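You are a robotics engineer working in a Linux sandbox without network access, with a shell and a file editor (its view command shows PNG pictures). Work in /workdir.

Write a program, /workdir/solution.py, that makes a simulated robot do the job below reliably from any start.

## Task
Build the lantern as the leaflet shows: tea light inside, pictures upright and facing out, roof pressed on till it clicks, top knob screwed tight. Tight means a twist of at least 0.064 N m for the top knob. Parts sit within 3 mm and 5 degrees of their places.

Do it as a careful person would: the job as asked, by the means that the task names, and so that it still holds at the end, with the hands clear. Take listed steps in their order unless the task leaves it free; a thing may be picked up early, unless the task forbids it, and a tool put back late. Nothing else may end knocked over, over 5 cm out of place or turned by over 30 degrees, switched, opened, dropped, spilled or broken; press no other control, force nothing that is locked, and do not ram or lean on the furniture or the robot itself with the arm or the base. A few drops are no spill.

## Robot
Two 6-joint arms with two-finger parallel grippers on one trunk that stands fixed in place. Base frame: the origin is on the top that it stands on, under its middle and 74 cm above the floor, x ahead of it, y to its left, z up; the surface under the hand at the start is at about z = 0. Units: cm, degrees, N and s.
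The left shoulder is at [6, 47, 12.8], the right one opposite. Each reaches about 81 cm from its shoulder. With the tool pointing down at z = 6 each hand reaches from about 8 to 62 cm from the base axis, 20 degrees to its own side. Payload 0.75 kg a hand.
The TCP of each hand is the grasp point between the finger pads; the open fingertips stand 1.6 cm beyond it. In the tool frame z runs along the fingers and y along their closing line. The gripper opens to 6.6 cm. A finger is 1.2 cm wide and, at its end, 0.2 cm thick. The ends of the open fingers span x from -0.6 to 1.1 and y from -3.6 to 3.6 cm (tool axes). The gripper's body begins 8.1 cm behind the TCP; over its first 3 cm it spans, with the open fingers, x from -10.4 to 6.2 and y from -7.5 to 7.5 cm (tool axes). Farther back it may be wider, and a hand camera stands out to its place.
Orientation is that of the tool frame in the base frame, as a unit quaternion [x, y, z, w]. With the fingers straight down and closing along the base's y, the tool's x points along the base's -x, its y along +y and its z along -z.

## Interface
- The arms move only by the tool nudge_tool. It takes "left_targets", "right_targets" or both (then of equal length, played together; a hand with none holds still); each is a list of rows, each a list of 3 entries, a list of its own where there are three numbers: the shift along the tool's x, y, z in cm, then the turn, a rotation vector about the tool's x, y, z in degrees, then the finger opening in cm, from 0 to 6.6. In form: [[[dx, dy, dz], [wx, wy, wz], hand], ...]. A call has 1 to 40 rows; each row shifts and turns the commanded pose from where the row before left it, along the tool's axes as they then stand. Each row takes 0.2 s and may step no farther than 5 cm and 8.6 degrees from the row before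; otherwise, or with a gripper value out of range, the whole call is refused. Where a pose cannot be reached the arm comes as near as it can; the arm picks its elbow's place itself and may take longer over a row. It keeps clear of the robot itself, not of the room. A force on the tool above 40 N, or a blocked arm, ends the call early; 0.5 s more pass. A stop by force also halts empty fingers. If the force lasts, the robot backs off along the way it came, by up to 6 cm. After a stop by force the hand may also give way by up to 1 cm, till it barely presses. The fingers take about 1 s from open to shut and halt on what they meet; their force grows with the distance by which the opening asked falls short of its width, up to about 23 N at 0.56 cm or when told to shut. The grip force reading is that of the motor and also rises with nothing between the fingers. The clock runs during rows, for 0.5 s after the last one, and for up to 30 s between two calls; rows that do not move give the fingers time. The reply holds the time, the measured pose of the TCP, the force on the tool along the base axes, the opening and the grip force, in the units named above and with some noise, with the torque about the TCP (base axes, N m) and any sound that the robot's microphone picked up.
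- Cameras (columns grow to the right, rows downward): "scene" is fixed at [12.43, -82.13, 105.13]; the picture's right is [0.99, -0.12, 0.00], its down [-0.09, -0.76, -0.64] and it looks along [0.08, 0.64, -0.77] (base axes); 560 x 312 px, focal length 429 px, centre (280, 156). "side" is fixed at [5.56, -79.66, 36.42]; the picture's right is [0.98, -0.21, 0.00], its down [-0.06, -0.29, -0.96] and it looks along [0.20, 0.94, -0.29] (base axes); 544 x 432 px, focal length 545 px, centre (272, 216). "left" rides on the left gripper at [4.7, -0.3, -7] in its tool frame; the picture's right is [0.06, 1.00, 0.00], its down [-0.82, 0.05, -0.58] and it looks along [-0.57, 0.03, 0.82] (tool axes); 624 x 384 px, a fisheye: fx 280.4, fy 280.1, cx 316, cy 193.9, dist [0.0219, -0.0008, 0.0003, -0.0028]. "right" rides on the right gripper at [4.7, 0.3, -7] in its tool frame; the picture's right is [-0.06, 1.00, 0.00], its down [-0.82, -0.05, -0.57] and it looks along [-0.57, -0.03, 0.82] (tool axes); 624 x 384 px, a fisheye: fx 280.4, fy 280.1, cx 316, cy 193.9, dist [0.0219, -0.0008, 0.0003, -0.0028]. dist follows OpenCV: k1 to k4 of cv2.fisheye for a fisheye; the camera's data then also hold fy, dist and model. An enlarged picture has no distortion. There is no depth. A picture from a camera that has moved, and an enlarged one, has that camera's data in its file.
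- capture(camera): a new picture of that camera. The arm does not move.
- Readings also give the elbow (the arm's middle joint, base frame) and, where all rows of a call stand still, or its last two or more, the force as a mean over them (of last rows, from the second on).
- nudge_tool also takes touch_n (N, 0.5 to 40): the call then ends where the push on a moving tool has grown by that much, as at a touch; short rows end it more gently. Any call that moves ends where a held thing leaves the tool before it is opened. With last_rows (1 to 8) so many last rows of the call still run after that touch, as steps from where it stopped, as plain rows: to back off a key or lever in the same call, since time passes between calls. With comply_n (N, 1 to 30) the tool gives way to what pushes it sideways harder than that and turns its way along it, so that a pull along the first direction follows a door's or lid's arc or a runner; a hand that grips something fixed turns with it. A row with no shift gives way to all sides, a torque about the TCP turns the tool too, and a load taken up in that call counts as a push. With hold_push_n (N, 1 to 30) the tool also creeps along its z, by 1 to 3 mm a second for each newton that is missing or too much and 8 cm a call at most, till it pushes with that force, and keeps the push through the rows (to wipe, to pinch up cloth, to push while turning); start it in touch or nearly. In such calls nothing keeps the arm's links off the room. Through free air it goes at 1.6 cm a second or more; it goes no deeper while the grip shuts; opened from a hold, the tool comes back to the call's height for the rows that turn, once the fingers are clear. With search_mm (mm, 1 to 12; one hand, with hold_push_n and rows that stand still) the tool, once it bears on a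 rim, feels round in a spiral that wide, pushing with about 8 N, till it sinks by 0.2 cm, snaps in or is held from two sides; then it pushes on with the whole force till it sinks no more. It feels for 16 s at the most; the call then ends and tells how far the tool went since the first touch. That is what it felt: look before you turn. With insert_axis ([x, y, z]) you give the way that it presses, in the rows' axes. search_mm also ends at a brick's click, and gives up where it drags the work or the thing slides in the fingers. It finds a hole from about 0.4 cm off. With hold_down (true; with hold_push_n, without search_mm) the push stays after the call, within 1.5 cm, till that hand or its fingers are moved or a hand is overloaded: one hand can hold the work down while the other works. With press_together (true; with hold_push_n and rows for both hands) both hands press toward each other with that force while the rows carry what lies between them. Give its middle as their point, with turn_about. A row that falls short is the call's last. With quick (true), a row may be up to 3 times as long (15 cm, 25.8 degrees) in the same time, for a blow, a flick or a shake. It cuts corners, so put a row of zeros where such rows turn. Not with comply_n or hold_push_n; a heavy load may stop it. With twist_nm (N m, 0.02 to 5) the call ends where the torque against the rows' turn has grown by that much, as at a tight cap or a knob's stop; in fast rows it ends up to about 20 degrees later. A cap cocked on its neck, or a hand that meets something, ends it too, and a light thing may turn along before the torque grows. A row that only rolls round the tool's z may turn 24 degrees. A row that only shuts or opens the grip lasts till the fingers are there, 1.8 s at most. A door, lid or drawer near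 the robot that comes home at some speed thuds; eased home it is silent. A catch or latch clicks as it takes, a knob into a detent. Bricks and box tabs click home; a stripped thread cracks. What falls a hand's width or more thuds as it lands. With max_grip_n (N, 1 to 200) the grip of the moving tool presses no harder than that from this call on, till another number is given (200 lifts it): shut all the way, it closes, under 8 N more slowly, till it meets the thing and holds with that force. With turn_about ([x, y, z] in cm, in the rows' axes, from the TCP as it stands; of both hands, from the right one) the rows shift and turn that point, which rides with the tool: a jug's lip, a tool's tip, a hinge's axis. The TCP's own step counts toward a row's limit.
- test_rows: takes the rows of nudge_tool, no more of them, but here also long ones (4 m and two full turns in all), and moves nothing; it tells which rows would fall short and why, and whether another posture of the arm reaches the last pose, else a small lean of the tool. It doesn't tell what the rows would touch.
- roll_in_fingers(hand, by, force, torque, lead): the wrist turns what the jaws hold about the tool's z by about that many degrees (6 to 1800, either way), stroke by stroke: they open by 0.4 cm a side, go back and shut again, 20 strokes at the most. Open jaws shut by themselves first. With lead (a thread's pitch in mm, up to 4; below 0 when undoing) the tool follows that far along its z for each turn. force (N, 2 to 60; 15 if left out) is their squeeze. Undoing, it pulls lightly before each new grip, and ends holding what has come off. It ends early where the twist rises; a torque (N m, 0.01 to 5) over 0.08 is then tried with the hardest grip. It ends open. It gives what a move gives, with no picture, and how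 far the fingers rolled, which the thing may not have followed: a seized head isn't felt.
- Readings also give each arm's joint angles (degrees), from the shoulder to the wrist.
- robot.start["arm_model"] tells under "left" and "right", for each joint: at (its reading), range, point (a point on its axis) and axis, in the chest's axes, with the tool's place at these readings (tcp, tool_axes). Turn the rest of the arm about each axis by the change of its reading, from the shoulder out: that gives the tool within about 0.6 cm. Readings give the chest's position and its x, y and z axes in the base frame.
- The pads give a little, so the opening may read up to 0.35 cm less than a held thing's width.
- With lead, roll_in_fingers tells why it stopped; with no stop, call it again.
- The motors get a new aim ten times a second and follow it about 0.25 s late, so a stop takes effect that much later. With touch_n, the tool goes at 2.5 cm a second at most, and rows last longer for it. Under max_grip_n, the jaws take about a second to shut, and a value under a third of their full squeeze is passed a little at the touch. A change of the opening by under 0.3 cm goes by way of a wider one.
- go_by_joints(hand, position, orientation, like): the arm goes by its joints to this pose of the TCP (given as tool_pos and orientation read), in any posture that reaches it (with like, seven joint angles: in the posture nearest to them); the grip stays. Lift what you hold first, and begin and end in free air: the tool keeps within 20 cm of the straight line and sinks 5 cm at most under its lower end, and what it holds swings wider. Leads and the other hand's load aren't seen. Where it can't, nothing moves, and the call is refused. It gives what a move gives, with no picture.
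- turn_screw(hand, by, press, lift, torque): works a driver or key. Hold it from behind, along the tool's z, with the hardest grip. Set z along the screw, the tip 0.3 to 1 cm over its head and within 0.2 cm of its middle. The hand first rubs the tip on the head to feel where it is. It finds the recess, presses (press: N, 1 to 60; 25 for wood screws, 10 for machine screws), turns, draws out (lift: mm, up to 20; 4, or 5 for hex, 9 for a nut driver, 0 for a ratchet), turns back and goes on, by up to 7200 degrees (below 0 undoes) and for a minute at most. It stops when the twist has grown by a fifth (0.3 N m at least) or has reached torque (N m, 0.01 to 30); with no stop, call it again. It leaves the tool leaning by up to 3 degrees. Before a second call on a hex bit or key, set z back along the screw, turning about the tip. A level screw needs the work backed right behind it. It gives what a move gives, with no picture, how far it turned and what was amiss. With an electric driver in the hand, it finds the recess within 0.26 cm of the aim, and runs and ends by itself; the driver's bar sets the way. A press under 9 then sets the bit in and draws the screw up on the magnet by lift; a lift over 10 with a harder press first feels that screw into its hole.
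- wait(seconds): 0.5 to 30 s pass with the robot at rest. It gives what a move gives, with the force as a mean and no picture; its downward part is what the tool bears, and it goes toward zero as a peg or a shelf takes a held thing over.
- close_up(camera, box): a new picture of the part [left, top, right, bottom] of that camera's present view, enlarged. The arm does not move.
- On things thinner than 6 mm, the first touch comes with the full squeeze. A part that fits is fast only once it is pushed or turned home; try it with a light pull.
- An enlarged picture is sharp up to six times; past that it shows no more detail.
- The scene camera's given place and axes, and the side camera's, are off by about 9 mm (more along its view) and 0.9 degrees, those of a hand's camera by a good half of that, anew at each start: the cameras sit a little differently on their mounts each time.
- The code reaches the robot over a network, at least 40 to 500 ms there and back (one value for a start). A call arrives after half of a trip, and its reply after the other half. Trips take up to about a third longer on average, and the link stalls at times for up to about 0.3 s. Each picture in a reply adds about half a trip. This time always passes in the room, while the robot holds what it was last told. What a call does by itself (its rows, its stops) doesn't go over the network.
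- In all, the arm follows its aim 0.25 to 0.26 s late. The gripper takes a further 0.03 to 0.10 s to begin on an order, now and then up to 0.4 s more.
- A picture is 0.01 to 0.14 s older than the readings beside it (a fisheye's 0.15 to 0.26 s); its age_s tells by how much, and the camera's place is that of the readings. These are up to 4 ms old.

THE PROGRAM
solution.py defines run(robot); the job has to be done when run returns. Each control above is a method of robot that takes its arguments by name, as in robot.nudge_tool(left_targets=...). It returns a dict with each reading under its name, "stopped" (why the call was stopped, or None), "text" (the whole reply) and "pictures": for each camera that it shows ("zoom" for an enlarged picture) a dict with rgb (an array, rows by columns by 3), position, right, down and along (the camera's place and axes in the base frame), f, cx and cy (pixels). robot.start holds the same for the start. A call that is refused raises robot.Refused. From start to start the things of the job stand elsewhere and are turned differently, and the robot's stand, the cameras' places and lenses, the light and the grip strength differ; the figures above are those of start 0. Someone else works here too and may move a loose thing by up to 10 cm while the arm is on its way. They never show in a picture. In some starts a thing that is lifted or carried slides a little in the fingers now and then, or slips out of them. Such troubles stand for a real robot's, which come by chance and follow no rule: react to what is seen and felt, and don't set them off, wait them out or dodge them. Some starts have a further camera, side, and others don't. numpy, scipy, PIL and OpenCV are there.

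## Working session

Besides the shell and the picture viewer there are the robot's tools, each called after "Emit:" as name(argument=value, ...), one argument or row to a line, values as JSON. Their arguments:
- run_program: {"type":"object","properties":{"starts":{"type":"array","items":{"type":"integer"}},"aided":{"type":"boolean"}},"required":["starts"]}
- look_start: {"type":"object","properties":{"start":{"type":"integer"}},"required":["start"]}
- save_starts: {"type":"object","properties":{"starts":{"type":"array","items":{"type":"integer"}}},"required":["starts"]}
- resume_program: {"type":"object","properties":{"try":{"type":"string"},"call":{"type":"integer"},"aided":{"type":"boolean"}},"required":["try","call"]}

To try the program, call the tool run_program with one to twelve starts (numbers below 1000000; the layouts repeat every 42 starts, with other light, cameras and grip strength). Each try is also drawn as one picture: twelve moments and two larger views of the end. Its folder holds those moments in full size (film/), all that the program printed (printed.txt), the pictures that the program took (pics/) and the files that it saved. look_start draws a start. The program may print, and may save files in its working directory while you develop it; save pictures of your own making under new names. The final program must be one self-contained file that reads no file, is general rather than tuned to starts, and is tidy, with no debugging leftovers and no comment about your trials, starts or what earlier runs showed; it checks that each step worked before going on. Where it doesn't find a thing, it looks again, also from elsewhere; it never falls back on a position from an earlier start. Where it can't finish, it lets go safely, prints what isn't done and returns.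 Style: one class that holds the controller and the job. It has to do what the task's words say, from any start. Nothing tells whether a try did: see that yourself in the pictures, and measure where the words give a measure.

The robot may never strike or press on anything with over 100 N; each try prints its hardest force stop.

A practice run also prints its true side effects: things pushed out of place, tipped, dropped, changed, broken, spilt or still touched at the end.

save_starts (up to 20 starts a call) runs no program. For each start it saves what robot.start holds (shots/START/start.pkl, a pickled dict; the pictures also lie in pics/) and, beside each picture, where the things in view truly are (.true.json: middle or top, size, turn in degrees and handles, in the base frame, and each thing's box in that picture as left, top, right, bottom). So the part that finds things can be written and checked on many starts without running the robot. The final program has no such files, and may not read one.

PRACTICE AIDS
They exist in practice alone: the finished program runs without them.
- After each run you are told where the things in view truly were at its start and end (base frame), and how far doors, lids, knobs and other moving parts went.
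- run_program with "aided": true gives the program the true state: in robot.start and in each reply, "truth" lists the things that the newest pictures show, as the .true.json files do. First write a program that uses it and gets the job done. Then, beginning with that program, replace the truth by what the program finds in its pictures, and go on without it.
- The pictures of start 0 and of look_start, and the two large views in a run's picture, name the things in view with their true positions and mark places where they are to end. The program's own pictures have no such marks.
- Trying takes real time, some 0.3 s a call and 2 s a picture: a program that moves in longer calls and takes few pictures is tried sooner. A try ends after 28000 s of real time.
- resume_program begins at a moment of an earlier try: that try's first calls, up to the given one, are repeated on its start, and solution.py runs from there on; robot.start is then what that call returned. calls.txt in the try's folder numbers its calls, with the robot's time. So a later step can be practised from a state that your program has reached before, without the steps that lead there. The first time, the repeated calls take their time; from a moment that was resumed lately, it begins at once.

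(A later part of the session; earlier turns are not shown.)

```bash
cd /workdir; R=$(ls -d runs/* | tail -1); cat $R/printed.txt
```

```text
right cmd [ 30. -40.  27.] err [0.15 0.35 0.13] [0.1 0.2 0. ] 2.0 6.59 0.1 [6.9, 2.7, 4.6]
left cmd [22.66  2.22 19.  ] err [ 0.08 -0.19  0.11] [ 0.  -0.2 -0.1] 4.1 6.6 0.0 [1.6, -5.5, 3.3]
left cmd [24.5  3.  19. ] err [ 0.07 -0.15  0.  ] [ 0.1 -0.1  0.3] 5.3 6.6 0.1 [2.4, -6.9, 4.4]
tan .02
    -1  -3  -5  -5  -7 -11 -12 -12 -14 -16 -16 -16 -17 -17 -18 -18  -9 -10 -11 -11 -13 -15  -3  -5  -7  -5  -7  -8  -9 -11
    16  16  15  13  12   5   4   4   4   4   4   3   4   4   3   3   2   2   2   1   1   1  -1   0   0   0  -1   1   0   0
    -1  -2  -3  -9 -10 -27 -28 -28 -27 -27 -27 -26 -25 -25 -26 -26 -24 -24 -24 -24 -24 -24 -26 -25 -24 -23 -23 -21 -21 -21
zero
   -10 -10 -10 -10  -9  -9  -9  -9  -8  -7  -7  -7  -7  -6  -6
     0  -1  -1  -1   0  -1  -1  -1  -1  -2  -2  -2  -2  -1  -2
   -21 -21 -21 -21 -21 -21 -20 -20 -20 -20 -20 -19 -19 -19 -19
tan .05
   -11 -16 -16  -8 -13 -13 -10  -9 -15  -4  -9  -6  -5  -9 -14  -1  -5   4   4  -1   4   6   2   3  -2  -6   3   2  11   6
    -2  -2  -3  -4  -4  -3  -3  -4  -5  -5  -5  -4  -5  -6  -6  -5  -4  -6  -6  -6  -6  -5  -5  -4  -4  -4  -4  -4  -5  -5
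   -19 -18 -18 -19 -19 -18 -17 -17 -17 -16 -15 -15 -15 -16 -16 -13 -13 -15 -15 -15 -12 -13 -12 -11 -10 -10  -8  -8  -9  -9
tan .1
    14   4  15   6  10   7   5  11   9  -1   0   5  -5   1   6   5  -5   5   6   7
    -6  -6  -7  -7  -9  -6  -8 -10 -11 -11 -11 -10 -10 -10 -11 -15 -14 -11  -9 -10
    -9  -9  -4  -3  -5  -4  -3  -4  -4  -4  -2  -2  -3  -1  -2   0   0   9  11  11
down .05
     7   7   7   8   7   7  12  12  12  12   8   8   9   8   8  10   9   9   9  13  13  14  14  13  13  13  13  14  13  14  11  11  12  12  12  14  13  13  13  13
   -10 -10 -10  -9  -7  -6  -9  -9  -7  -7  -1  -1  -1   1   2   2  -7  -8  -9  -8  -8  -6  -6  -5  -2  -3  -7  -6  -3  -3  -6  -6  -8  -8  -9  -6  -7  -8  -8  -8
    16  20  25  29  28  32  17  20  24  28  32  36  37  42  42  30   8   9  13  12  15  17  23  27  21  25  20  24  28  28  17  21   4   7  11   4   1   4   9  13
down .1
    14  14  16  16  14  14  15  15  16  16  16  14  15  18  18  17  17  17  18  18
    -5  -5  -4  -5  -7  -3  -4   2  -2   1   1   4   6   4   6   4   4   6   0  -1
    23  17  15  23  21  18  27  36  32  27  35  37  45  35  42  33  42  50  31  39
down .02
    20  20  20  20  18  18  17  17  17  17  17  17  17  18  18  18  17  17  17  18  18  18  18  17  17  18  18  17  17  18
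    -3   1   0   0  -2  -2  -1  -4  -5  -5  -5  -5  -5  -3  -3   1  -2  -2  -3  -9  -9  -9  -7  -8  -8 -11 -11 -10 -10  -9
    31  32  32  32  32  32  33  25  25  26  27  28  30  31  32  30  30  31  31  18  19  20  21  22  23  22  24  25  27  28
tan -.03
    21  24  26  29  32  35  33  27  30  32  35  34  33  32  32  34  33  36  32  34  32  21  24  19  22  20  22  25  26  23
    -9 -10  -8  -9  -9  -9  -9  -7  -7  -7  -7  -6  -5  -4  -7  -8  -8  -8  -7  -8  -8  -6  -6  -6  -6  -6  -6  -7 -12 -12
    27  26  15  13  12  12  11   8   8   8   8   7   8   7   5   4   3   3   4   3   0  -3  -3   0   0  -1  -1  -2  -9  -9
```

```bash
cd /workdir && ls -la && cat base.py && cat kin.py
```

```text
total 88
drwxr-xr-x  7 agent agent 4096 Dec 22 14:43 .
drwxr-xr-x 22 root  root  4096 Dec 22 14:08 ..
-rw-r--r--  1 agent agent  576 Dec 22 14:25 an1.py
-rw-r--r--  1 agent agent 1141 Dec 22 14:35 an2.py
-rw-r--r--  1 agent agent 1388 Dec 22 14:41 an3.py
-rw-r--r--  1 agent agent  589 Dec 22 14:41 an4.py
-rw-r--r--  1 agent agent 3723 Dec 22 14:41 an5.py
-rw-r--r--  1 agent agent 1486 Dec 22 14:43 an6.py
-rw-r--r--  1 agent agent 3050 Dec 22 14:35 base.py
-rw-r--r--  1 agent agent 5042 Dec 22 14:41 geo.py
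-rw-r--r--  1 agent agent 1576 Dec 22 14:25 kin.py
drwxr-xr-x  2 agent agent 4096 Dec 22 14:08 pics
drwxr-xr-x  9 agent agent 4096 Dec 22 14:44 runs
-rw-r--r--  1 agent agent  805 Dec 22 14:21 sheet.py
drwxr-xr-x 42 agent agent 4096 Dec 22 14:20 shots
-rw-r--r--  1 agent agent 3995 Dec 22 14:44 solution.py
drwxr-xr-x  3 agent agent 4096 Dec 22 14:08 start0
drwxr-xr-x  2 agent agent 4096 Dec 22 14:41 tmp
-rw-r--r--  1 agent agent 8465 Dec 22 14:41 vis0.py
import numpy as np, cv2, json, pickle
from scipy.spatial.transform import Rotation as Rot
def pose(r,h):
    return np.array(r[h+'_tool_pos'],float), Rot.from_quat(r[h+'_orientation'])
def down(yaw,tilt=0,roll=0):
    return Rot.from_euler('z',yaw,degrees=True)*Rot.from_quat([0,1,0,0])*Rot.from_euler('y',tilt,degrees=True)*Rot.from_euler('x',roll,degrees=True)
def proj(pic,P):
    d=np.atleast_2d(P)-pic['position']; c=np.c_[d@pic['right'],d@pic['down'],d@pic['along']]
    if pic.get('model')=='fisheye':
        r=np.hypot(c[:,0],c[:,1])+1e-9; t=np.arctan2(r,c[:,2]); k=pic['dist']
        s=t*(1+k[0]*t**2+k[1]*t**4+k[2]*t**6+k[3]*t**8)/r
        return np.c_[pic['cx']+pic['f']*s*c[:,0],pic['cy']+pic['fy']*s*c[:,1]]
    return np.c_[pic['cx']+pic['f']*c[:,0]/c[:,2],pic['cy']+pic['f']*c[:,1]/c[:,2]]
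class B:
    def __init__(s,robot):
        s.robot=robot; s.r=robot.start; s.cmd={h:pose(s.r,h) for h in('left','right')}; s.g={h:6.6 for h in s.cmd}; s.log=[]
        s.cams={c:{k:v for k,v in p.items() if k!='rgb'} for c,p in s.r['pictures'].items()}
    def go(s,h,p,R,g=None,step=2.5,still=2,**kw):
        if g is not None: s.g[h]=g
        p0,R0=s.cmd[h]; p=np.array(p,float)
        rv=(R0.inv()*R).as_rotvec(degrees=True)
        n=int(max(1,np.ceil(np.linalg.norm(p-p0)/step),np.ceil(np.linalg.norm(rv)/6)))
        rows=[];Rc=R0
        for i in range(n):
            rows.append([list(Rc.inv().apply((p-p0)/n)),list(rv/n),s.g[h]]); Rc=Rc*Rot.from_rotvec(rv/n,degrees=True)
        rows+=[[[0,0,0],[0,0,0],s.g[h]]]*still
        r=s.r=s.robot.nudge_tool(**{h+'_targets':rows},**kw)
        s.cmd[h]=(p,R)
        q,Q=pose(r,h)
        if np.linalg.norm(q-p)>1.5 or r['stopped'] or 'out of reach' in r['text']:
            print('!!',r['text']); s.cmd[h]=(q,Q)
        print(h,'cmd',p.round(2),'err',(q-p).round(2),(Q*R.inv()).as_rotvec(degrees=True).round(1),r['clock'],r[h+'_opening'],r[h+'_finger_force'],r[h+'_wrist_force'])
        return r
    def cap(s,c,tag=''):
        r=s.robot.capture(camera=c); p=r['pictures'][c]; s.cams[c]=p; s.log.append((tag,c,p,{k:v for k,v in s.r.items() if k!='pictures'},{k:v for k,v in r.items() if k!='pictures'})); return p
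    def zoom(s,c,P,half,tag='',box=None):
        if box is None:
            u=proj(s.cams[c],np.array(P,float))[0]; W,H=s.cams[c]['rgb'].shape[1::-1]
            u=np.clip(u,half,[W-half,H-half]); box=[int(u[0]-half),int(u[1]-half),int(u[0]+half),int(u[1]+half)]
        r=s.robot.close_up(camera=c,box=box); p=r['pictures']['zoom']; p['box']=box; s.log.append((tag,c,p,{k:v for k,v in s.r.items() if k!='pictures'},None)); return p
    def save(s): pickle.dump(s.log,open('log.pkl','wb'))
def look(target,az,elev,dist,off=17):
    """tool pose whose camera sees target from azimuth az (direction of looking) and elevation"""
    d=np.array([np.cos(np.radians(az))*np.cos(np.radians(elev)),np.sin(np.radians(az))*np.cos(np.radians(elev)),-np.sin(np.radians(elev))])
    R=down(az,-(90-elev-off)); c=np.array(target,float)-d*dist
    return c-R.apply([4.73,0,-7]),R
import numpy as np
from scipy.spatial.transform import Rotation as Rot
class Kin:
    def __init__(s,m,chest):
        idx=[0,1,3,4,5,6]
        s.at=np.array(m['at'])[idx]; s.rng=np.array(m['range'])[idx]
        s.pt=np.array(m['point'])[idx]+chest; s.ax=np.array(m['axis'])[idx]; s.ax/=np.linalg.norm(s.ax,axis=1)[:,None]
        s.tcp=np.array(m['tcp'])+chest; s.R=Rot.from_matrix(np.array(m['tool_axes']).T).as_matrix()
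    def fk(s,q):
        R=np.eye(3);t=np.zeros(3);P=[];A=[]
        for i in range(6):
            P.append(R@s.pt[i]+t);A.append(R@s.ax[i])
            Ri=Rot.from_rotvec(s.ax[i]*np.radians(q[i]-s.at[i])).as_matrix()
            t=R@(s.pt[i]-Ri@s.pt[i])+t;R=R@Ri
        return R@s.tcp+t,R@s.R,np.array(P),np.array(A)
if __name__=='__main__':
    import pickle
    d=pickle.load(open('shots/0/start.pkl','rb'))
    for h in('left','right'):
        k=Kin(d['arm_model'][h],np.array(d['chest position']))
        for q in ([0]*6,[0,0,90,0,0,0],[10,0,90,0,0,0],[0,10,90,0,90,0],[0,0,90,10,90,0],[0,0,90,0,90,10]):
            p,R,P,A=k.fk(np.array(q,float)); print(h,q,p.round(2),R.round(2).tolist(),P.round(1).tolist(),A.round(2).tolist())
def ik(k,p,R,q):
    q=np.array(q,float)
    for it in range(30):
        p0,R0,P,A=k.fk(q)
        e=np.r_[p-p0,Rot.from_matrix(R@R0.T).as_rotvec()*20]
        J=np.r_[np.cross(A,p0-P).T,A.T*20]
        q+=np.degrees(np.clip(np.linalg.solve(J.T@J+1e-4*np.eye(6),J.T@e),-.3,.3))
        if np.linalg.norm(e)<1e-5:break
    return q
def jac(k,q):
    p0,R0,P,A=k.fk(q); return np.r_[np.cross(A,p0-P).T/100,A.T]
```

```bash
cd /workdir && cat vis0.py && cat geo.py
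```

```text
"""scratch version of the model fitter, used to measure the parts"""
import numpy as np, cv2
from types import SimpleNamespace as NS
from scipy.spatial import ConvexHull
from scipy.spatial.transform import Rotation as Rot
def rigid(p=(0,0,0),R=None):
    T=np.eye(4);T[:3,3]=p
    if R is not None:T[:3,:3]=R
    return T
def rot(v): return Rot.from_rotvec(v,degrees=True).as_matrix()
def apply(T,P): return P@T[:3,:3].T+T[:3,3]
inv=np.linalg.inv
def twist(x,o):
    R=Rot.from_rotvec(x[3:]).as_matrix(); return rigid(o+x[:3]-R@o,R)
def box(x,y,z): return np.array([[a,b,c] for a in x for b in y for c in z],float)
def frustum(h0,z0,h1,z1): return np.r_[box((-h0,h0),(-h0,h0),(z0,)),box((-h1,h1),(-h1,h1),(z1,))]
def lathe(prof,n=32):
    a=np.arange(n)*2*np.pi/n
    return np.concatenate([np.c_[r*np.cos(a),r*np.sin(a),np.full(n,z)] for r,z in prof])
def shape(solids,gap=0.25):
    planes=[];first=[];mats=[];S=[];off=0;verts=np.concatenate([v for v,m in solids])
    for k,(V,m) in enumerate(solids):
        H=ConvexHull(V); eq=H.equations
        same=(np.abs(eq[:,None]-eq[None]).max(2)<1e-5).argmax(1); u,face=np.unique(same,return_inverse=True)
        first.append(sum(map(len,planes)));planes.append(eq[u]);mats.append(m)
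        for i,nb in enumerate(H.neighbors):
            for c,j in enumerate(nb):
                if j>i and face[i]!=face[j]:
                    a,b=sorted(np.delete(H.simplices[i],c)); L=np.linalg.norm(V[b]-V[a]); n=max(1,int(round(L/gap)))
                    for t in (np.arange(n)+.5)/n: S.append(np.r_[V[a]+t*(V[b]-V[a]),(V[b]-V[a])/L,eq[i,:3],eq[j,:3],k,a+off,b+off,t])
        off+=len(V)
    S=np.array(S)
    return NS(planes=np.concatenate(planes),first=np.array(first),mats=np.array(mats),pts=S[:,:3],dirs=S[:,3:6],na=S[:,6:9],nb=S[:,9:12],solid=S[:,12].astype(int),ia=S[:,13].astype(int),ib=S[:,14].astype(int),t=S[:,15],verts=verts)
def camera(p):
    T=rigid(p['position'],Rot.from_matrix(np.c_[p['right'],p['down'],p['along']]).as_matrix())
    return NS(T=T,read=T.copy(),f=np.array([p['f'],p.get('fy',p['f'])]),c=np.array([p['cx'],p['cy']])-.5,dist=p.get('dist'),rgb=p['rgb'],size=np.array(p['rgb'].shape[1::-1]),
              img=cv2.GaussianBlur(np.log(p['rgb'].astype(np.float32)+25),(0,0),0.7))
def project(cam,P):
    c=(P-cam.T[:3,3])@cam.T[:3,:3]
    if cam.dist is None: return cam.c+cam.f*c[:,:2]/np.maximum(c[:,2:],1e-3)
    r=np.hypot(c[:,0],c[:,1])+1e-9;t=np.arctan2(r,c[:,2]);k=cam.dist
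    return cam.c+cam.f*c[:,:2]*(t*(1+k[0]*t**2+k[1]*t**4+k[2]*t**6+k[3]*t**8)/r)[:,None]
def rays(cam,uv):
    m=(np.atleast_2d(uv)-cam.c)/cam.f
    if cam.dist is None: d=np.c_[m,np.ones(len(m))]
    else:
        rd=np.hypot(*m.T)+1e-9;t=rd.copy();k=cam.dist
        for _ in range(5): t=rd/(1+k[0]*t**2+k[1]*t**4+k[2]*t**6+k[3]*t**8)
        d=np.c_[m*(np.sin(t)/rd)[:,None],np.cos(t)]
    return (d/np.linalg.norm(d,axis=1)[:,None])@cam.T[:3,:3].T
def cast(bodies,o,D):
    n=len(D);best=np.full(n,np.inf);mat=np.full(n,-1);nor=np.zeros((n,3));who=np.full(n,-1)
    for k,b in enumerate(bodies):
        s=b.shape;N=s.planes[:,:3]@b.T[:3,:3].T;h=N@(o-b.T[:3,3])+s.planes[:,3]
        den=D@N.T;den[den==0]=1e-12;t=-h/den
        ent=np.where(den<0,t,-np.inf)
        ti=np.maximum.reduceat(ent,s.first,1);to=np.minimum.reduceat(np.where(den>0,t,np.inf),s.first,1)
        ti[(ti>to)|(ti<0)]=np.inf;j=ti.argmin(1);d=ti[np.arange(n),j];m=d<best
        best[m]=d[m];mat[m]=s.mats[j[m]];who[m]=k;nor[m]=N[(ent[m]==d[m,None]).argmax(1)]
    return best,mat,nor,who
def edges(cam,bodies,k,side=1.5):
    b=bodies[k];s=b.shape;R=b.T[:3,:3];P=apply(b.T,s.pts);o=cam.T[:3,3];v=P-o
    fa=((s.na@R.T)*v).sum(1)<0;fb=((s.nb@R.T)*v).sum(1)<0
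    uv=project(cam,P)
    ok=((fa!=fb)|(fa&((s.na*s.nb).sum(1)<0.85)))&(uv>4).all(1)&(uv<cam.size-5).all(1)&(v@cam.T[:3,2]>1)
    i=np.flatnonzero(ok);P=P[i];uv=uv[i]
    t=project(cam,P+0.01*s.dirs[i]@R.T)-uv;L=np.linalg.norm(t,axis=1)+1e-12;n=np.c_[-t[:,1],t[:,0]]/L[:,None]
    dist=np.linalg.norm(P-o,axis=1)
    d0=cast(bodies,o,(P-o)/dist[:,None])[0]
    da,ma,na,wa=cast(bodies,o,rays(cam,uv-side*n));db,mb,nb,wb=cast(bodies,o,rays(cam,uv+side*n))
    with np.errstate(invalid='ignore'):
        flat=(ma==mb)&((na*nb).sum(1)>0.9)
    ok=(d0>dist-0.05)&~flat&((wa==k)|(wb==k))&(L*dist/cam.f[0]>0.002)
    return NS(i=i[ok],uv=uv[ok],n=n[ok],ma=ma[ok],mb=mb[ok])
def profile(cam,e,L):
    s=np.arange(-L-1,L+1.01,.5,dtype=np.float32)
    g=(e.uv[:,None]+s[None,:,None]*e.n[:,None]).astype(np.float32)
    p=cv2.remap(cam.img,g[...,0],g[...,1],cv2.INTER_LINEAR,borderMode=cv2.BORDER_REPLICATE)
    d=p[:,4:]-p[:,:-4]; lum=d.mean(2,keepdims=True)
    G=np.sqrt((lum[...,0])**2+4*((d-lum)**2).sum(2))
    peak=(G>=np.roll(G,1,1))&(G>=np.roll(G,-1,1));peak[:,[0,-1]]=False
    a,c=np.roll(G,1,1),np.roll(G,-1,1)
    pos=s[2:-2]+.5*np.clip(.5*(a-c)/np.minimum(a-2*G+c,-1e-6),-.5,.5)
    w=peak*np.clip((G-0.04)/0.2,0,1)
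    return pos,w
def overlay(cam,bodies,ks=None,gamma=0.7,scale=1):
    im=(255*(cam.rgb[...,::-1]/255.)**gamma).astype(np.uint8).copy()
    im=cv2.resize(im,None,fx=scale,fy=scale,interpolation=cv2.INTER_CUBIC)
    for k in (ks if ks is not None else range(len(bodies))):
        e=edges(cam,bodies,k)
        for u,a,b in zip(e.uv,e.ma,e.mb): cv2.circle(im,tuple(int(x) for x in ((u+.5)*scale-.5)*8),7,(0,255,0) if a!=b else (0,255,255),-1,cv2.LINE_AA,3)
    return im

BLACK,GREY,ORANGE,WHITE,RED,BRASS,BENCH=range(7)
PALETTE=np.array([
 [[-3,-.45],[-.3,.25],[-.1,.1]],
 [[-.5,.45],[-.2,.15],[-.1,.1]],
 [[-.35,1.2],[-.15,.35],[-.1,.12]],
 [[-.35,1.2],[-.15,.35],[-.1,.12]],
 [[-2,.6],[.35,3],[-1,-.15]],
 [[-1.2,.8],[.5,3],[.2,1]],
 [[-.7,.4],[-.6,-.24],[-.1,.1]]],np.float32)
PALETTE[ORANGE]=[[-1.5,.6],[.9,3],[-.25,.3]]
SOFT=np.array([.15,.08,.06],np.float32)
REF=np.array([95,118,145.])
def tones(rgb):
    x=rgb.astype(np.float32);s=x[::4,::4].reshape(-1,3)
    blue=s[(s[:,2]>1.15*s[:,0])&(s[:,2]>55)]
    if len(blue)>200: x=x*(REF/np.median(blue,0)).astype(np.float32)
    g=np.log(cv2.GaussianBlur(x,(0,0),0.7)+15)
    return np.dstack([g.mean(2)-np.log(REF+15).mean(),g[...,0]-g[...,2],g[...,1]-(g[...,0]+g[...,2])/2]).astype(np.float32)
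def likeness(t,m):
    lo,hi=PALETTE[m,:,0],PALETTE[m,:,1]
    return np.exp(-.5*(((t-np.clip(t,lo,hi))/SOFT)**2).sum(-1))
def sidefit(t,m,other):
    own=likeness(t,np.where(m<0,BENCH,m)[:,None])
    return np.where((m<0)[:,None],np.maximum(own,.5*(1-likeness(t,other[:,None]))),own)
def profile(cam,e,L):
    k=4 if cam.dist is not None else 6
    s=np.arange(-2*L-k,2*L+k+1,dtype=np.float32)/2
    g=(e.uv[:,None]+s[None,:,None]*e.n[:,None]).astype(np.float32)
    p=cv2.remap(cam.img,g[...,0],g[...,1],cv2.INTER_LINEAR,borderMode=cv2.BORDER_REPLICATE)
    q=cv2.remap(cam.lin,g[...,0],g[...,1],cv2.INTER_LINEAR,borderMode=cv2.BORDER_REPLICATE)
    n=len(s)
    G=np.linalg.norm(q[:,k+2:n-k+2]-q[:,k-2:n-k-2],axis=2)
    a,c=np.roll(G,1,1),np.roll(G,-1,1)
    peak=(G>=a)&(G>c);peak[:,[0,-1]]=False
    pos=s[k:-k]+.5*np.clip(.5*(a-c)/np.minimum(a-2*G+c,-1e-6),-.5,.5)
    A,B=p[:,:-2*k],p[:,2*k:]
    st=np.linalg.norm(A-B,axis=2)
    w=peak*np.clip((st-0.05)/0.2,0,1)*np.clip(G/8,0,1)*(.05+sidefit(A,e.ma,e.mb))*(.05+sidefit(B,e.mb,e.ma))
    return pos,w
_cam=camera
def camera(p):
    c=_cam(p);c.img=tones(p['rgb']);c.lin=cv2.GaussianBlur(p['rgb'].astype(np.float32),(0,0),0.7);return c
def coarse(cam,bodies,ks,span=7,step=0.7):
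    P=[];M=[];O=[]
    d=3 if cam.dist is not None else 3*cam.f[0]/400
    for k in ks:
        e=edges(cam,bodies,k,side=d);m=e.ma!=e.mb
        P.append(np.stack([rays(cam,e.uv[m]-d*e.n[m]),rays(cam,e.uv[m]+d*e.n[m])],1) if m.any() else np.zeros((0,2,3)));M.append(np.c_[e.ma[m],e.mb[m]])
    P=np.concatenate(P);M=np.concatenate(M);M[M<0]=BENCH
    i=np.linspace(0,len(P)-1,min(250,len(P))).astype(int);P=P[i];M=M[i]
    maps=np.stack([cv2.GaussianBlur(likeness(cam.img,m),(0,0),d/2) for m in range(7)])
    ax=P.mean((0,1));ax/=np.linalg.norm(ax);a=np.cross(ax,cam.T[:3,0]);a/=np.linalg.norm(a);b=np.cross(ax,a)
    g=np.arange(-span,span+.01,step);C=np.array([x*a+y*b+z*ax for z in(-5,-2.5,0,2.5,5) for x in g for y in g]);Rs=rot(C)
    uv=project(cam,(P.reshape(-1,3)@Rs).reshape(-1,3)+cam.T[:3,3]).round().astype(int)
    ok=((uv>=0)&(uv<cam.size)).all(1);uv=np.clip(uv,0,cam.size-1)
    v=(maps[np.tile(M.ravel(),len(C)),uv[:,1],uv[:,0]]*ok).reshape(len(C),-1,2).prod(2).mean(1)
    j=v.argmax();cam.T=cam.T.copy();cam.T[:3,:3]=Rs[j]@cam.T[:3,:3];return v[j]
from vis0 import *
BLACK,GREY,ORANGE,WHITE,RED,BRASS=range(6)
def frame_solids(p):
    H=4.4;top=9.8
    S=[(box((-p['nh'],p['nh']),(-p['nh'],p['nh']),(0,p['nz'])),GREY),(box((-p['rh'],p['rh']),(-p['rh'],p['rh']),(p['nz'],p['rz'])),GREY),(box((-H,H),(-H,H),(p['rz'],p['bz'])),BLACK)]
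    for a in(1,-1):
        for b in(1,-1):
            for x,y in(((p['core'],H),(p['core'],H)),((p['lip'],H),(p['in'],p['core'])),((p['in'],p['core']),(p['lip'],H)),((p['in'],p['blk']),(p['in'],p['blk']))):
                S.append((box(a*np.array(x),b*np.array(y),(p['bz'],top)),BLACK))
    S.append((lathe([(p['ring'],p['bz']),(p['ring'],p['ringz'])]),BLACK))
    return S
FP=dict(nh=5.9,nz=0.4,rh=4.95,rz=1.0,bz=1.5,core=3.5,lip=4.05,blk=3.6,ring=2.25,ringz=1.9);FP['in']=2.95
def rack_solids(p):
    S=[(box((-p['w'],p['w']),(-p['l'],p['l']),(0,0.4)),ORANGE)]
    S+=[(box((-p['o'],-p['i']),(-p['wl'],p['wl']),(0.4,p['h'])),ORANGE),(box((p['i'],p['o']),(-p['wl'],p['wl']),(0.4,p['h'])),ORANGE)]
    for y in(-5,5): S.append((box((-.15,.15),(y-p['pw'],y+p['pw']),(0.4,p['ph'])),WHITE))
    return S
RP=dict(w=2.0,l=9.0,o=0.7,i=0.25,wl=8.6,h=2.4,pw=3.4,ph=8.3)
def roof_solids(p):
    return [(frustum(4.9,0,4.9,p['sk']),RED),(frustum(p['e'],p['sk'],p['b'],p['z1']),RED),(frustum(p['b'],p['z1'],p['b'],p['z2']),RED),(lathe([(p['r'],p['z2']),(p['r'],5.5)],16),RED)]
OP=dict(sk=0.8,e=4.75,b=1.5,z1=2.8,z2=4.6,r=0.4)
def light_solids(p):
    return [(lathe([(p['r'],0),(p['r'],p['h'])]),WHITE),(lathe([(p['r0'],p['h']),(p['r1'],p['z1']),(p['r2'],p['z2']),(0.03,4.0)],24),BRASS)]
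LP=dict(r=1.85,h=1.7,r0=0.3,r1=0.5,z1=2.4,r2=0.3,z2=3.3)
def knob_solids(p):
    return [(lathe([(p['r'],0),(p['r'],p['h']),(p['rn'],p['zn'])]),BRASS),(lathe([(p['rn'],p['zn']),(p['rb'],p['zb']),(p['rt'],p['zt']),(0.1,3.4)],24),BRASS)]
KP=dict(r=1.27,h=1.2,rn=0.45,zn=1.8,rb=0.8,zb=2.6,rt=0.5,zt=3.25)
def calib(cams,specs,sigmas,freepar=True,prior=(1.0,0.1)):
    """specs: list of (fn,params,[poses]); cams with shared pose groups via cam.grp"""
    grps=sorted({c.grp for c in cams});names=[(k,n) for k,(fn,p,Ts) in enumerate(specs) for n in p] if freepar else []
    for sg in sigmas:
        bodies=[];dV={}
        for k,(fn,p,Ts) in enumerate(specs):
            sh=shape(fn(p))
            for n in p:
                dV[k,n]=(np.concatenate([v for v,m in fn({**p,n:p[n]+1e-3})])-sh.verts)/1e-3
            bodies+=[NS(shape=sh,T=T,spec=k) for T in Ts]
        nv=6*len(grps)+len(names);H=np.zeros((nv,nv));g=np.zeros(nv);tot=0;n=0;rr=[]
        for c in cams:
            gi=grps.index(c.grp)*6
            s=sg*max(1,c.f[0]/600)
            for k,b in enumerate(bodies):
                e=edges(c,bodies+masks(c),k);e=NS(**{a:v[(e.ma!=-2)&(e.mb!=-2)] for a,v in vars(e).items()})
                if len(e.i)<3: continue
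                pos,w=profile(c,e,int(3*s+2));w=w*np.exp(-.5*(pos/s)**2)
                W=w.sum(1);r=(w*pos).sum(1)/(W+1e-9);wt=W/(W+0.15)*np.where(e.ma==e.mb,.4,1)
                P=apply(b.T,b.shape.pts[e.i]);G=np.stack([((project(c,P+1e-3*a)-e.uv)*e.n).sum(1)/1e-3 for a in np.eye(3)],1)
                J=np.zeros((len(r),nv));J[:,gi:gi+3]=-G;J[:,gi+3:gi+6]=-np.cross(P-c.T[:3,3],G)
                for j,(kk,nm) in enumerate(names):
                    if kk==b.spec:
                        d=dV[kk,nm];t=b.shape.t[e.i,None];J[:,6*len(grps)+j]=(G*((d[b.shape.ia[e.i]]*(1-t)+d[b.shape.ib[e.i]]*t)@b.T[:3,:3].T)).sum(1)
                H+=J.T@(J*wt[:,None])/s**2;g+=J.T@(r*wt)/s**2;tot+=wt.sum();n+=len(wt);rr.append(r[wt>.3])
        H+=np.diag(np.r_[np.tile([1/prior[0]**2]*3+[1/prior[1]**2]*3,len(grps)),np.full(len(names),100.)])
        x=np.linalg.solve(H,g)
        for c in cams:
            gi=grps.index(c.grp)*6;c.T=twist(x[gi:gi+6],c.T[:3,3])@c.T
        for j,(k,nm) in enumerate(names): specs[k][1][nm]+=x[6*len(grps)+j]
    print('inl',round(tot/n,2),'rms',np.concatenate(rr).std().round(2))
    return bodies
def finger_solids(p,g=None):
    V=np.array([[p['xa'],p['y0'],p['z']],[p['xb'],p['y0'],p['z']],[p['xa'],p['y0']+p['t'],p['z']],[p['xb'],p['y0']+p['t'],p['z']],[p['xc'],p['yi'],-4],[p['xd'],p['yi'],-4],[p['xe'],p['yo'],-4],[p['xd'],p['yo'],-4]])
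    return V
GP=dict(xa=0.7,xb=-0.6,z=1.6,y0=0,t=0.15,xc=2.2,xd=-1.8,yi=0.3,yo=2.0,xe=2.2)
MOUNT={'left':rigid([4.735,-.29,-7.03],Rot.from_matrix(np.c_[[.06,1,0],[-.82,.05,-.575],[-.574,.035,.818]]).as_matrix()),'right':rigid([4.75,.28,-6.95],Rot.from_matrix(np.c_[[-.06,1,0],[-.82,-.05,-.575],[-.574,-.035,.818]]).as_matrix())}
GP.update(xa=0.88,xb=-0.16,z=1.56,y0=-0.02,t=0.03,xc=2.0,xd=-2.18,yi=0.56,yo=2.48,xe=1.97)
MOUNT={'left':rigid([4.73,-.29,-7.02],rot([-28.08,-26.42,83.61])),'right':rigid([4.73,.28,-6.95],rot([-26.84,-28.52,90.24]))}
FMASK=[shape([(np.array([[1.5,-.35,2],[-.8,-.35,2],[1.5,.5,2],[-.8,.5,2],[3,-.2,-4],[-3,0,-4],[3.2,3.5,-4],[-3,3.5,-4],[3,-.2,-6],[-3,0,-6],[3.2,3.5,-6],[-3,3.5,-6]])*[1,s,1],-2)],5) for s in(1,-1)]
def masks(cam):
    T=cam.T@inv(MOUNT[cam.name]);return [NS(shape=sh,T=T@rigid([0,s*cam.g/2,0])) for s,sh in zip((1,-1),FMASK)]
```

```bash
cd /workdir && cat an5.py && cat an6.py && cat an3.py && cat sheet.py
```

```text
import pickle
from geo import *
from sheet import sheet
np.set_printoptions(suppress=True,linewidth=220,precision=2)
cams=pickle.load(open('tmp/fcams.pkl','rb'))
for c in cams:c.name='right'
M={'left':[],'right':[]}
for s in range(40):
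    d=pickle.load(open(f'shots/{s}/start.pkl','rb'))
    for h in M:
        c=camera(d['pictures'][h]);M[h].append(inv(rigid(d[h+'_tool_pos'],Rot.from_quat(d[h+'_orientation']).as_matrix()))@c.T)
        if s<25 and (s,h)!=(0,'right'): c.g=d[h+'_opening'];c.grp=len(cams);c.name=h;cams.append(c)
for h in M:
    MOUNT[h]=rigid(np.mean([m[:3,3] for m in M[h]],0),Rot.from_matrix([m[:3,:3] for m in M[h]]).mean().as_matrix());print(h,MOUNT[h][:3,3],Rot.from_matrix(MOUNT[h][:3,:3]).as_rotvec(degrees=True), np.std([m[:3,3] for m in M[h]],0))
GP.update(xa=1.1,xb=-0.1,xc=2.3,xd=-1.5,xe=2.5,yo=2.2,yi=0.4)
def fb(p,g,gap=0.15):
    V=finger_solids(p);return [NS(shape=shape([(V*[1,s,1],BLACK)],gap),T=rigid([0,s*g/2,0]),s=s) for s in(1,-1)]
def sil(c,B,k):
    e=edges(c,B,k);m=(e.ma!=e.mb)&(B[k].shape.pts[e.i,2]>(-2 if c.g>1.5 else -0.5))
    return NS(**{a:b[m] for a,b in vars(e).items()})
for c in cams:
    c.T=MOUNT[c.name].copy()
    if c.grp==0: c.T[0,3]-=0.3;continue
    B=fb(GP,c.g,0.3);P=[];N=[]
    for k in(0,1):
        e=sil(c,B,k);P.append(apply(B[k].T,B[k].shape.pts[e.i]));N.append(e.n*np.where(e.ma==BLACK,1,-1)[:,None])
    P=np.concatenate(P);N=np.concatenate(N);g=np.arange(-1,1.01,.1);C=np.array([[x,y,z] for x in g for y in g for z in g[::2]])
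    uv=project(c,(P[None]-C[:,None]).reshape(-1,3)).reshape(len(C),-1,2);Lm=cv2.GaussianBlur(c.img[...,0],(0,0),1.5)
    def at(u): u=np.clip(u.round().astype(int),0,c.size-1);return Lm[u[...,1],u[...,0]]
    sc=np.clip(at(uv+2*N)-at(uv-2*N),-.3,.6).mean(1);c.T[:3,3]+=C[sc.argmax()]
names=[n for n in GP if n not in('xc',)];grps=sorted({c.grp for c in cams})
for sg in(5,5,4,3,2,2,1.5,1,1,.7,.7,.7):
    nv=6*len(grps)+len(names);H=np.zeros((nv,nv));g=np.zeros(nv);rr=[]
    dV={n:(finger_solids({**GP,n:GP[n]+1e-3})-finger_solids(GP))/1e-3 for n in names}
    B=fb(GP,0)
    for c in cams:
        gi=grps.index(c.grp)*6;s=sg*max(1,c.f[0]/400)
        for b in B:b.T=rigid([0,b.s*c.g/2,0])
        for k,b in enumerate(B):
            e=sil(c,B,k)
            if len(e.i)<3: continue
            pos,w=profile(c,e,int(3*s+2));w=w*np.exp(-.5*(pos/s)**2);W=w.sum(1);r=(w*pos).sum(1)/(W+1e-9);wt=W/(W+0.05)
            P=apply(b.T,b.shape.pts[e.i]);G=np.stack([((project(c,P+1e-3*a)-e.uv)*e.n).sum(1)/1e-3 for a in np.eye(3)],1)
            J=np.zeros((len(r),nv));J[:,gi:gi+3]=-G;J[:,gi+3:gi+6]=-np.cross(P-c.T[:3,3],G);t=b.shape.t[e.i,None]
            for j,nm in enumerate(names):
                d=dV[nm]*[1,b.s,1];J[:,6*len(grps)+j]=(G*(d[b.shape.ia[e.i]]*(1-t)+d[b.shape.ib[e.i]]*t)).sum(1)
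            H+=J.T@(J*wt[:,None])/s**2;g+=J.T@(r*wt)/s**2;rr.append(r[wt>.3])
    X=[]
    for j,gr in enumerate(grps):
        c=[c for c in cams if c.grp==gr][0];x0=np.r_[c.T[:3,3]-MOUNT[c.name][:3,3],Rot.from_matrix(c.T[:3,:3]@MOUNT[c.name][:3,:3].T).as_rotvec()]
        W=np.diag([1/.3**2]*3+[1/np.radians(.4)**2]*3)*3;H[6*j:6*j+6,6*j:6*j+6]+=W;g[6*j:6*j+6]-=W@x0;X.append(np.r_[x0[:3],np.degrees(x0[3:])])
    H[6*len(grps):,6*len(grps):]+=np.eye(len(names))*10
    x=np.linalg.solve(H,g)
    for c in cams: gi=grps.index(c.grp)*6;c.T=twist(x[gi:gi+6],c.T[:3,3])@c.T
    for j,nm in enumerate(names):GP[nm]+=x[6*len(grps)+j]
    print(sg,np.concatenate(rr).std().round(2),len(np.concatenate(rr)),{k:round(float(v),2) for k,v in GP.items()})
X=np.array(X);print(X[:12]);print(X.mean(0),X.std(0))
sheet([overlay(c,fb(GP,c.g)) for c in [cams[1],cams[7],cams[11],cams[0],cams[8],cams[10]]+cams[12:15]],'tmp/a.png',3,0.7)
import pickle,time
from geo import *
from kin import *
from sheet import sheet
from scipy.optimize import least_squares
np.set_printoptions(suppress=True,linewidth=220,precision=2)
cams,specs=pickle.load(open('tmp/cams.pkl','rb'))
d=pickle.load(open('shots/0/start.pkl','rb'))
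for h,mo in(('left',[-0.27,0,0.58]),('right',[-0.63,.08,-.11])):
    k=Kin(d['arm_model'][h],np.array(d['chest position']))
    D=[]
    for c in cams:
        if c.dist is None or c.name!=h:continue
        rd=c.read@inv(MOUNT[h]);q=ik(k,rd[:3,3],rd[:3,:3],np.array(c.r[h+'_joint angles'])[[0,1,3,4,5,6]])
        M=MOUNT[h].copy();M[:3,3]+=mo;tr=c.T@inv(M)
        qt=ik(k,tr[:3,3],tr[:3,:3],q)
        print(h,c.tag.ljust(6),rd[:3,3],'dp',tr[:3,3]-rd[:3,3],'dr',Rot.from_matrix(tr[:3,:3]@rd[:3,:3].T).as_rotvec(degrees=True),'q',q.round(0),'dq',qt-q)
        D.append((q,c.T))
    def res(x):
        M=twist(x[6:12]*[1,1,1,.01745,.01745,.01745],MOUNT[h][:3,3])@MOUNT[h];out=[]
        for q,T in D:
            p,R,P,A=k.fk(q);g=np.array([0,0,-1.])
            lever=np.array([A[i]@np.cross(p-8*R[:,2]-P[i],g) for i in range(6)])/30
            p,R,P,A=k.fk(q+x[:6]+x[12:18]*lever);E=rigid(p,R)@M
            out.append(np.r_[T[:3,3]-E[:3,3],Rot.from_matrix(T[:3,:3]@E[:3,:3].T).as_rotvec(degrees=True)*.3])
        return np.r_[np.ravel(out)/.1,x[:6]/3,x[6:9]/.5,x[9:12]/.4,x[12:]/3]
    s=least_squares(res,np.zeros(18));print(s.x.reshape(3,6));print((res(s.x)[:-18].reshape(-1,6)*.1/[1,1,1,.3,.3,.3]))
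import pickle,time
from geo import *
from sheet import sheet
np.set_printoptions(suppress=True,linewidth=220,precision=2)
log=pickle.load(open('runs/006_start0/log.pkl','rb'))+pickle.load(open('runs/008_start0/log.pkl','rb'))
cams=[];g=-1
for tag,c,p,r,r2 in log:
    if 'box' not in p: g+=1
    if tag not in('frame','post','rack','roof','light','knob'):continue
    cam=camera(p);cam.grp=g;cam.tag=tag;cam.name=c;cam.r=r;cam.g=r[c+'_opening'];cams.append(cam)
specs=[(frame_solids,FP,[rigid([24.5,0,0])]),(rack_solids,RP,[rigid([29.5,20,0]),rigid([29.5,-20,0])]),(roof_solids,OP,[rigid([19.6,35.7,0],rot([0,0,-87]))]),(light_solids,LP,[rigid([20.2,13.3,0])]),(knob_solids,KP,[rigid([21.4,-32,0])])]
bodies=[NS(shape=shape(fn(p)),T=T) for fn,p,Ts in specs for T in Ts]
for c in cams:
    if c.dist is not None:
        t=time.time();v=coarse(c,bodies+masks(c),range(len(bodies)));T=c.T;print(c.tag,round(v,2),time.time()-t)
    c.T=T.copy()
calib([c for c in cams if c.dist is not None],specs,[5,5,4,4,3,3,2,2],False)
for c in cams:
    if c.dist is not None:T=c.T
    c.T=T.copy()
bodies=calib(cams,specs,[3,3,3,2,2,2,2,1.5,1.5,1,1,1])
for fn,p,Ts in specs:print({k:round(float(v),3) for k,v in p.items()})
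pickle.dump((cams,specs),open('tmp/cams.pkl','wb'))
sel=[c for c in cams if c.dist is None]
sheet([overlay(c,bodies+masks(c),range(6)) for c in sel[::2][:12]],'tmp/a.png',4,0.65)
import sys,cv2,numpy as np
def sheet(files,out,cols=3,scale=1.0,labels=None):
    ims=[cv2.imread(f) if isinstance(f,str) else f for f in files]
    ims=[cv2.resize(i,None,fx=scale,fy=scale,interpolation=cv2.INTER_AREA if scale<1 else cv2.INTER_CUBIC) for i in ims]
    h=max(i.shape[0] for i in ims);w=max(i.shape[1] for i in ims)
    rows=(len(ims)+cols-1)//cols
    S=np.zeros((rows*h,cols*w,3),np.uint8)
    for k,i in enumerate(ims):
        r,c=divmod(k,cols);S[r*h:r*h+i.shape[0],c*w:c*w+i.shape[1]]=i
        l=labels[k] if labels else (files[k][-28:] if isinstance(files[k],str) else str(k))
        cv2.putText(S,l,(c*w+3,r*h+14),cv2.FONT_HERSHEY_SIMPLEX,0.45,(0,255,255),1)
    cv2.imwrite(out,S)
if __name__=='__main__':
    sheet(sys.argv[4:],sys.argv[1],int(sys.argv[2]),float(sys.argv[3]))
```

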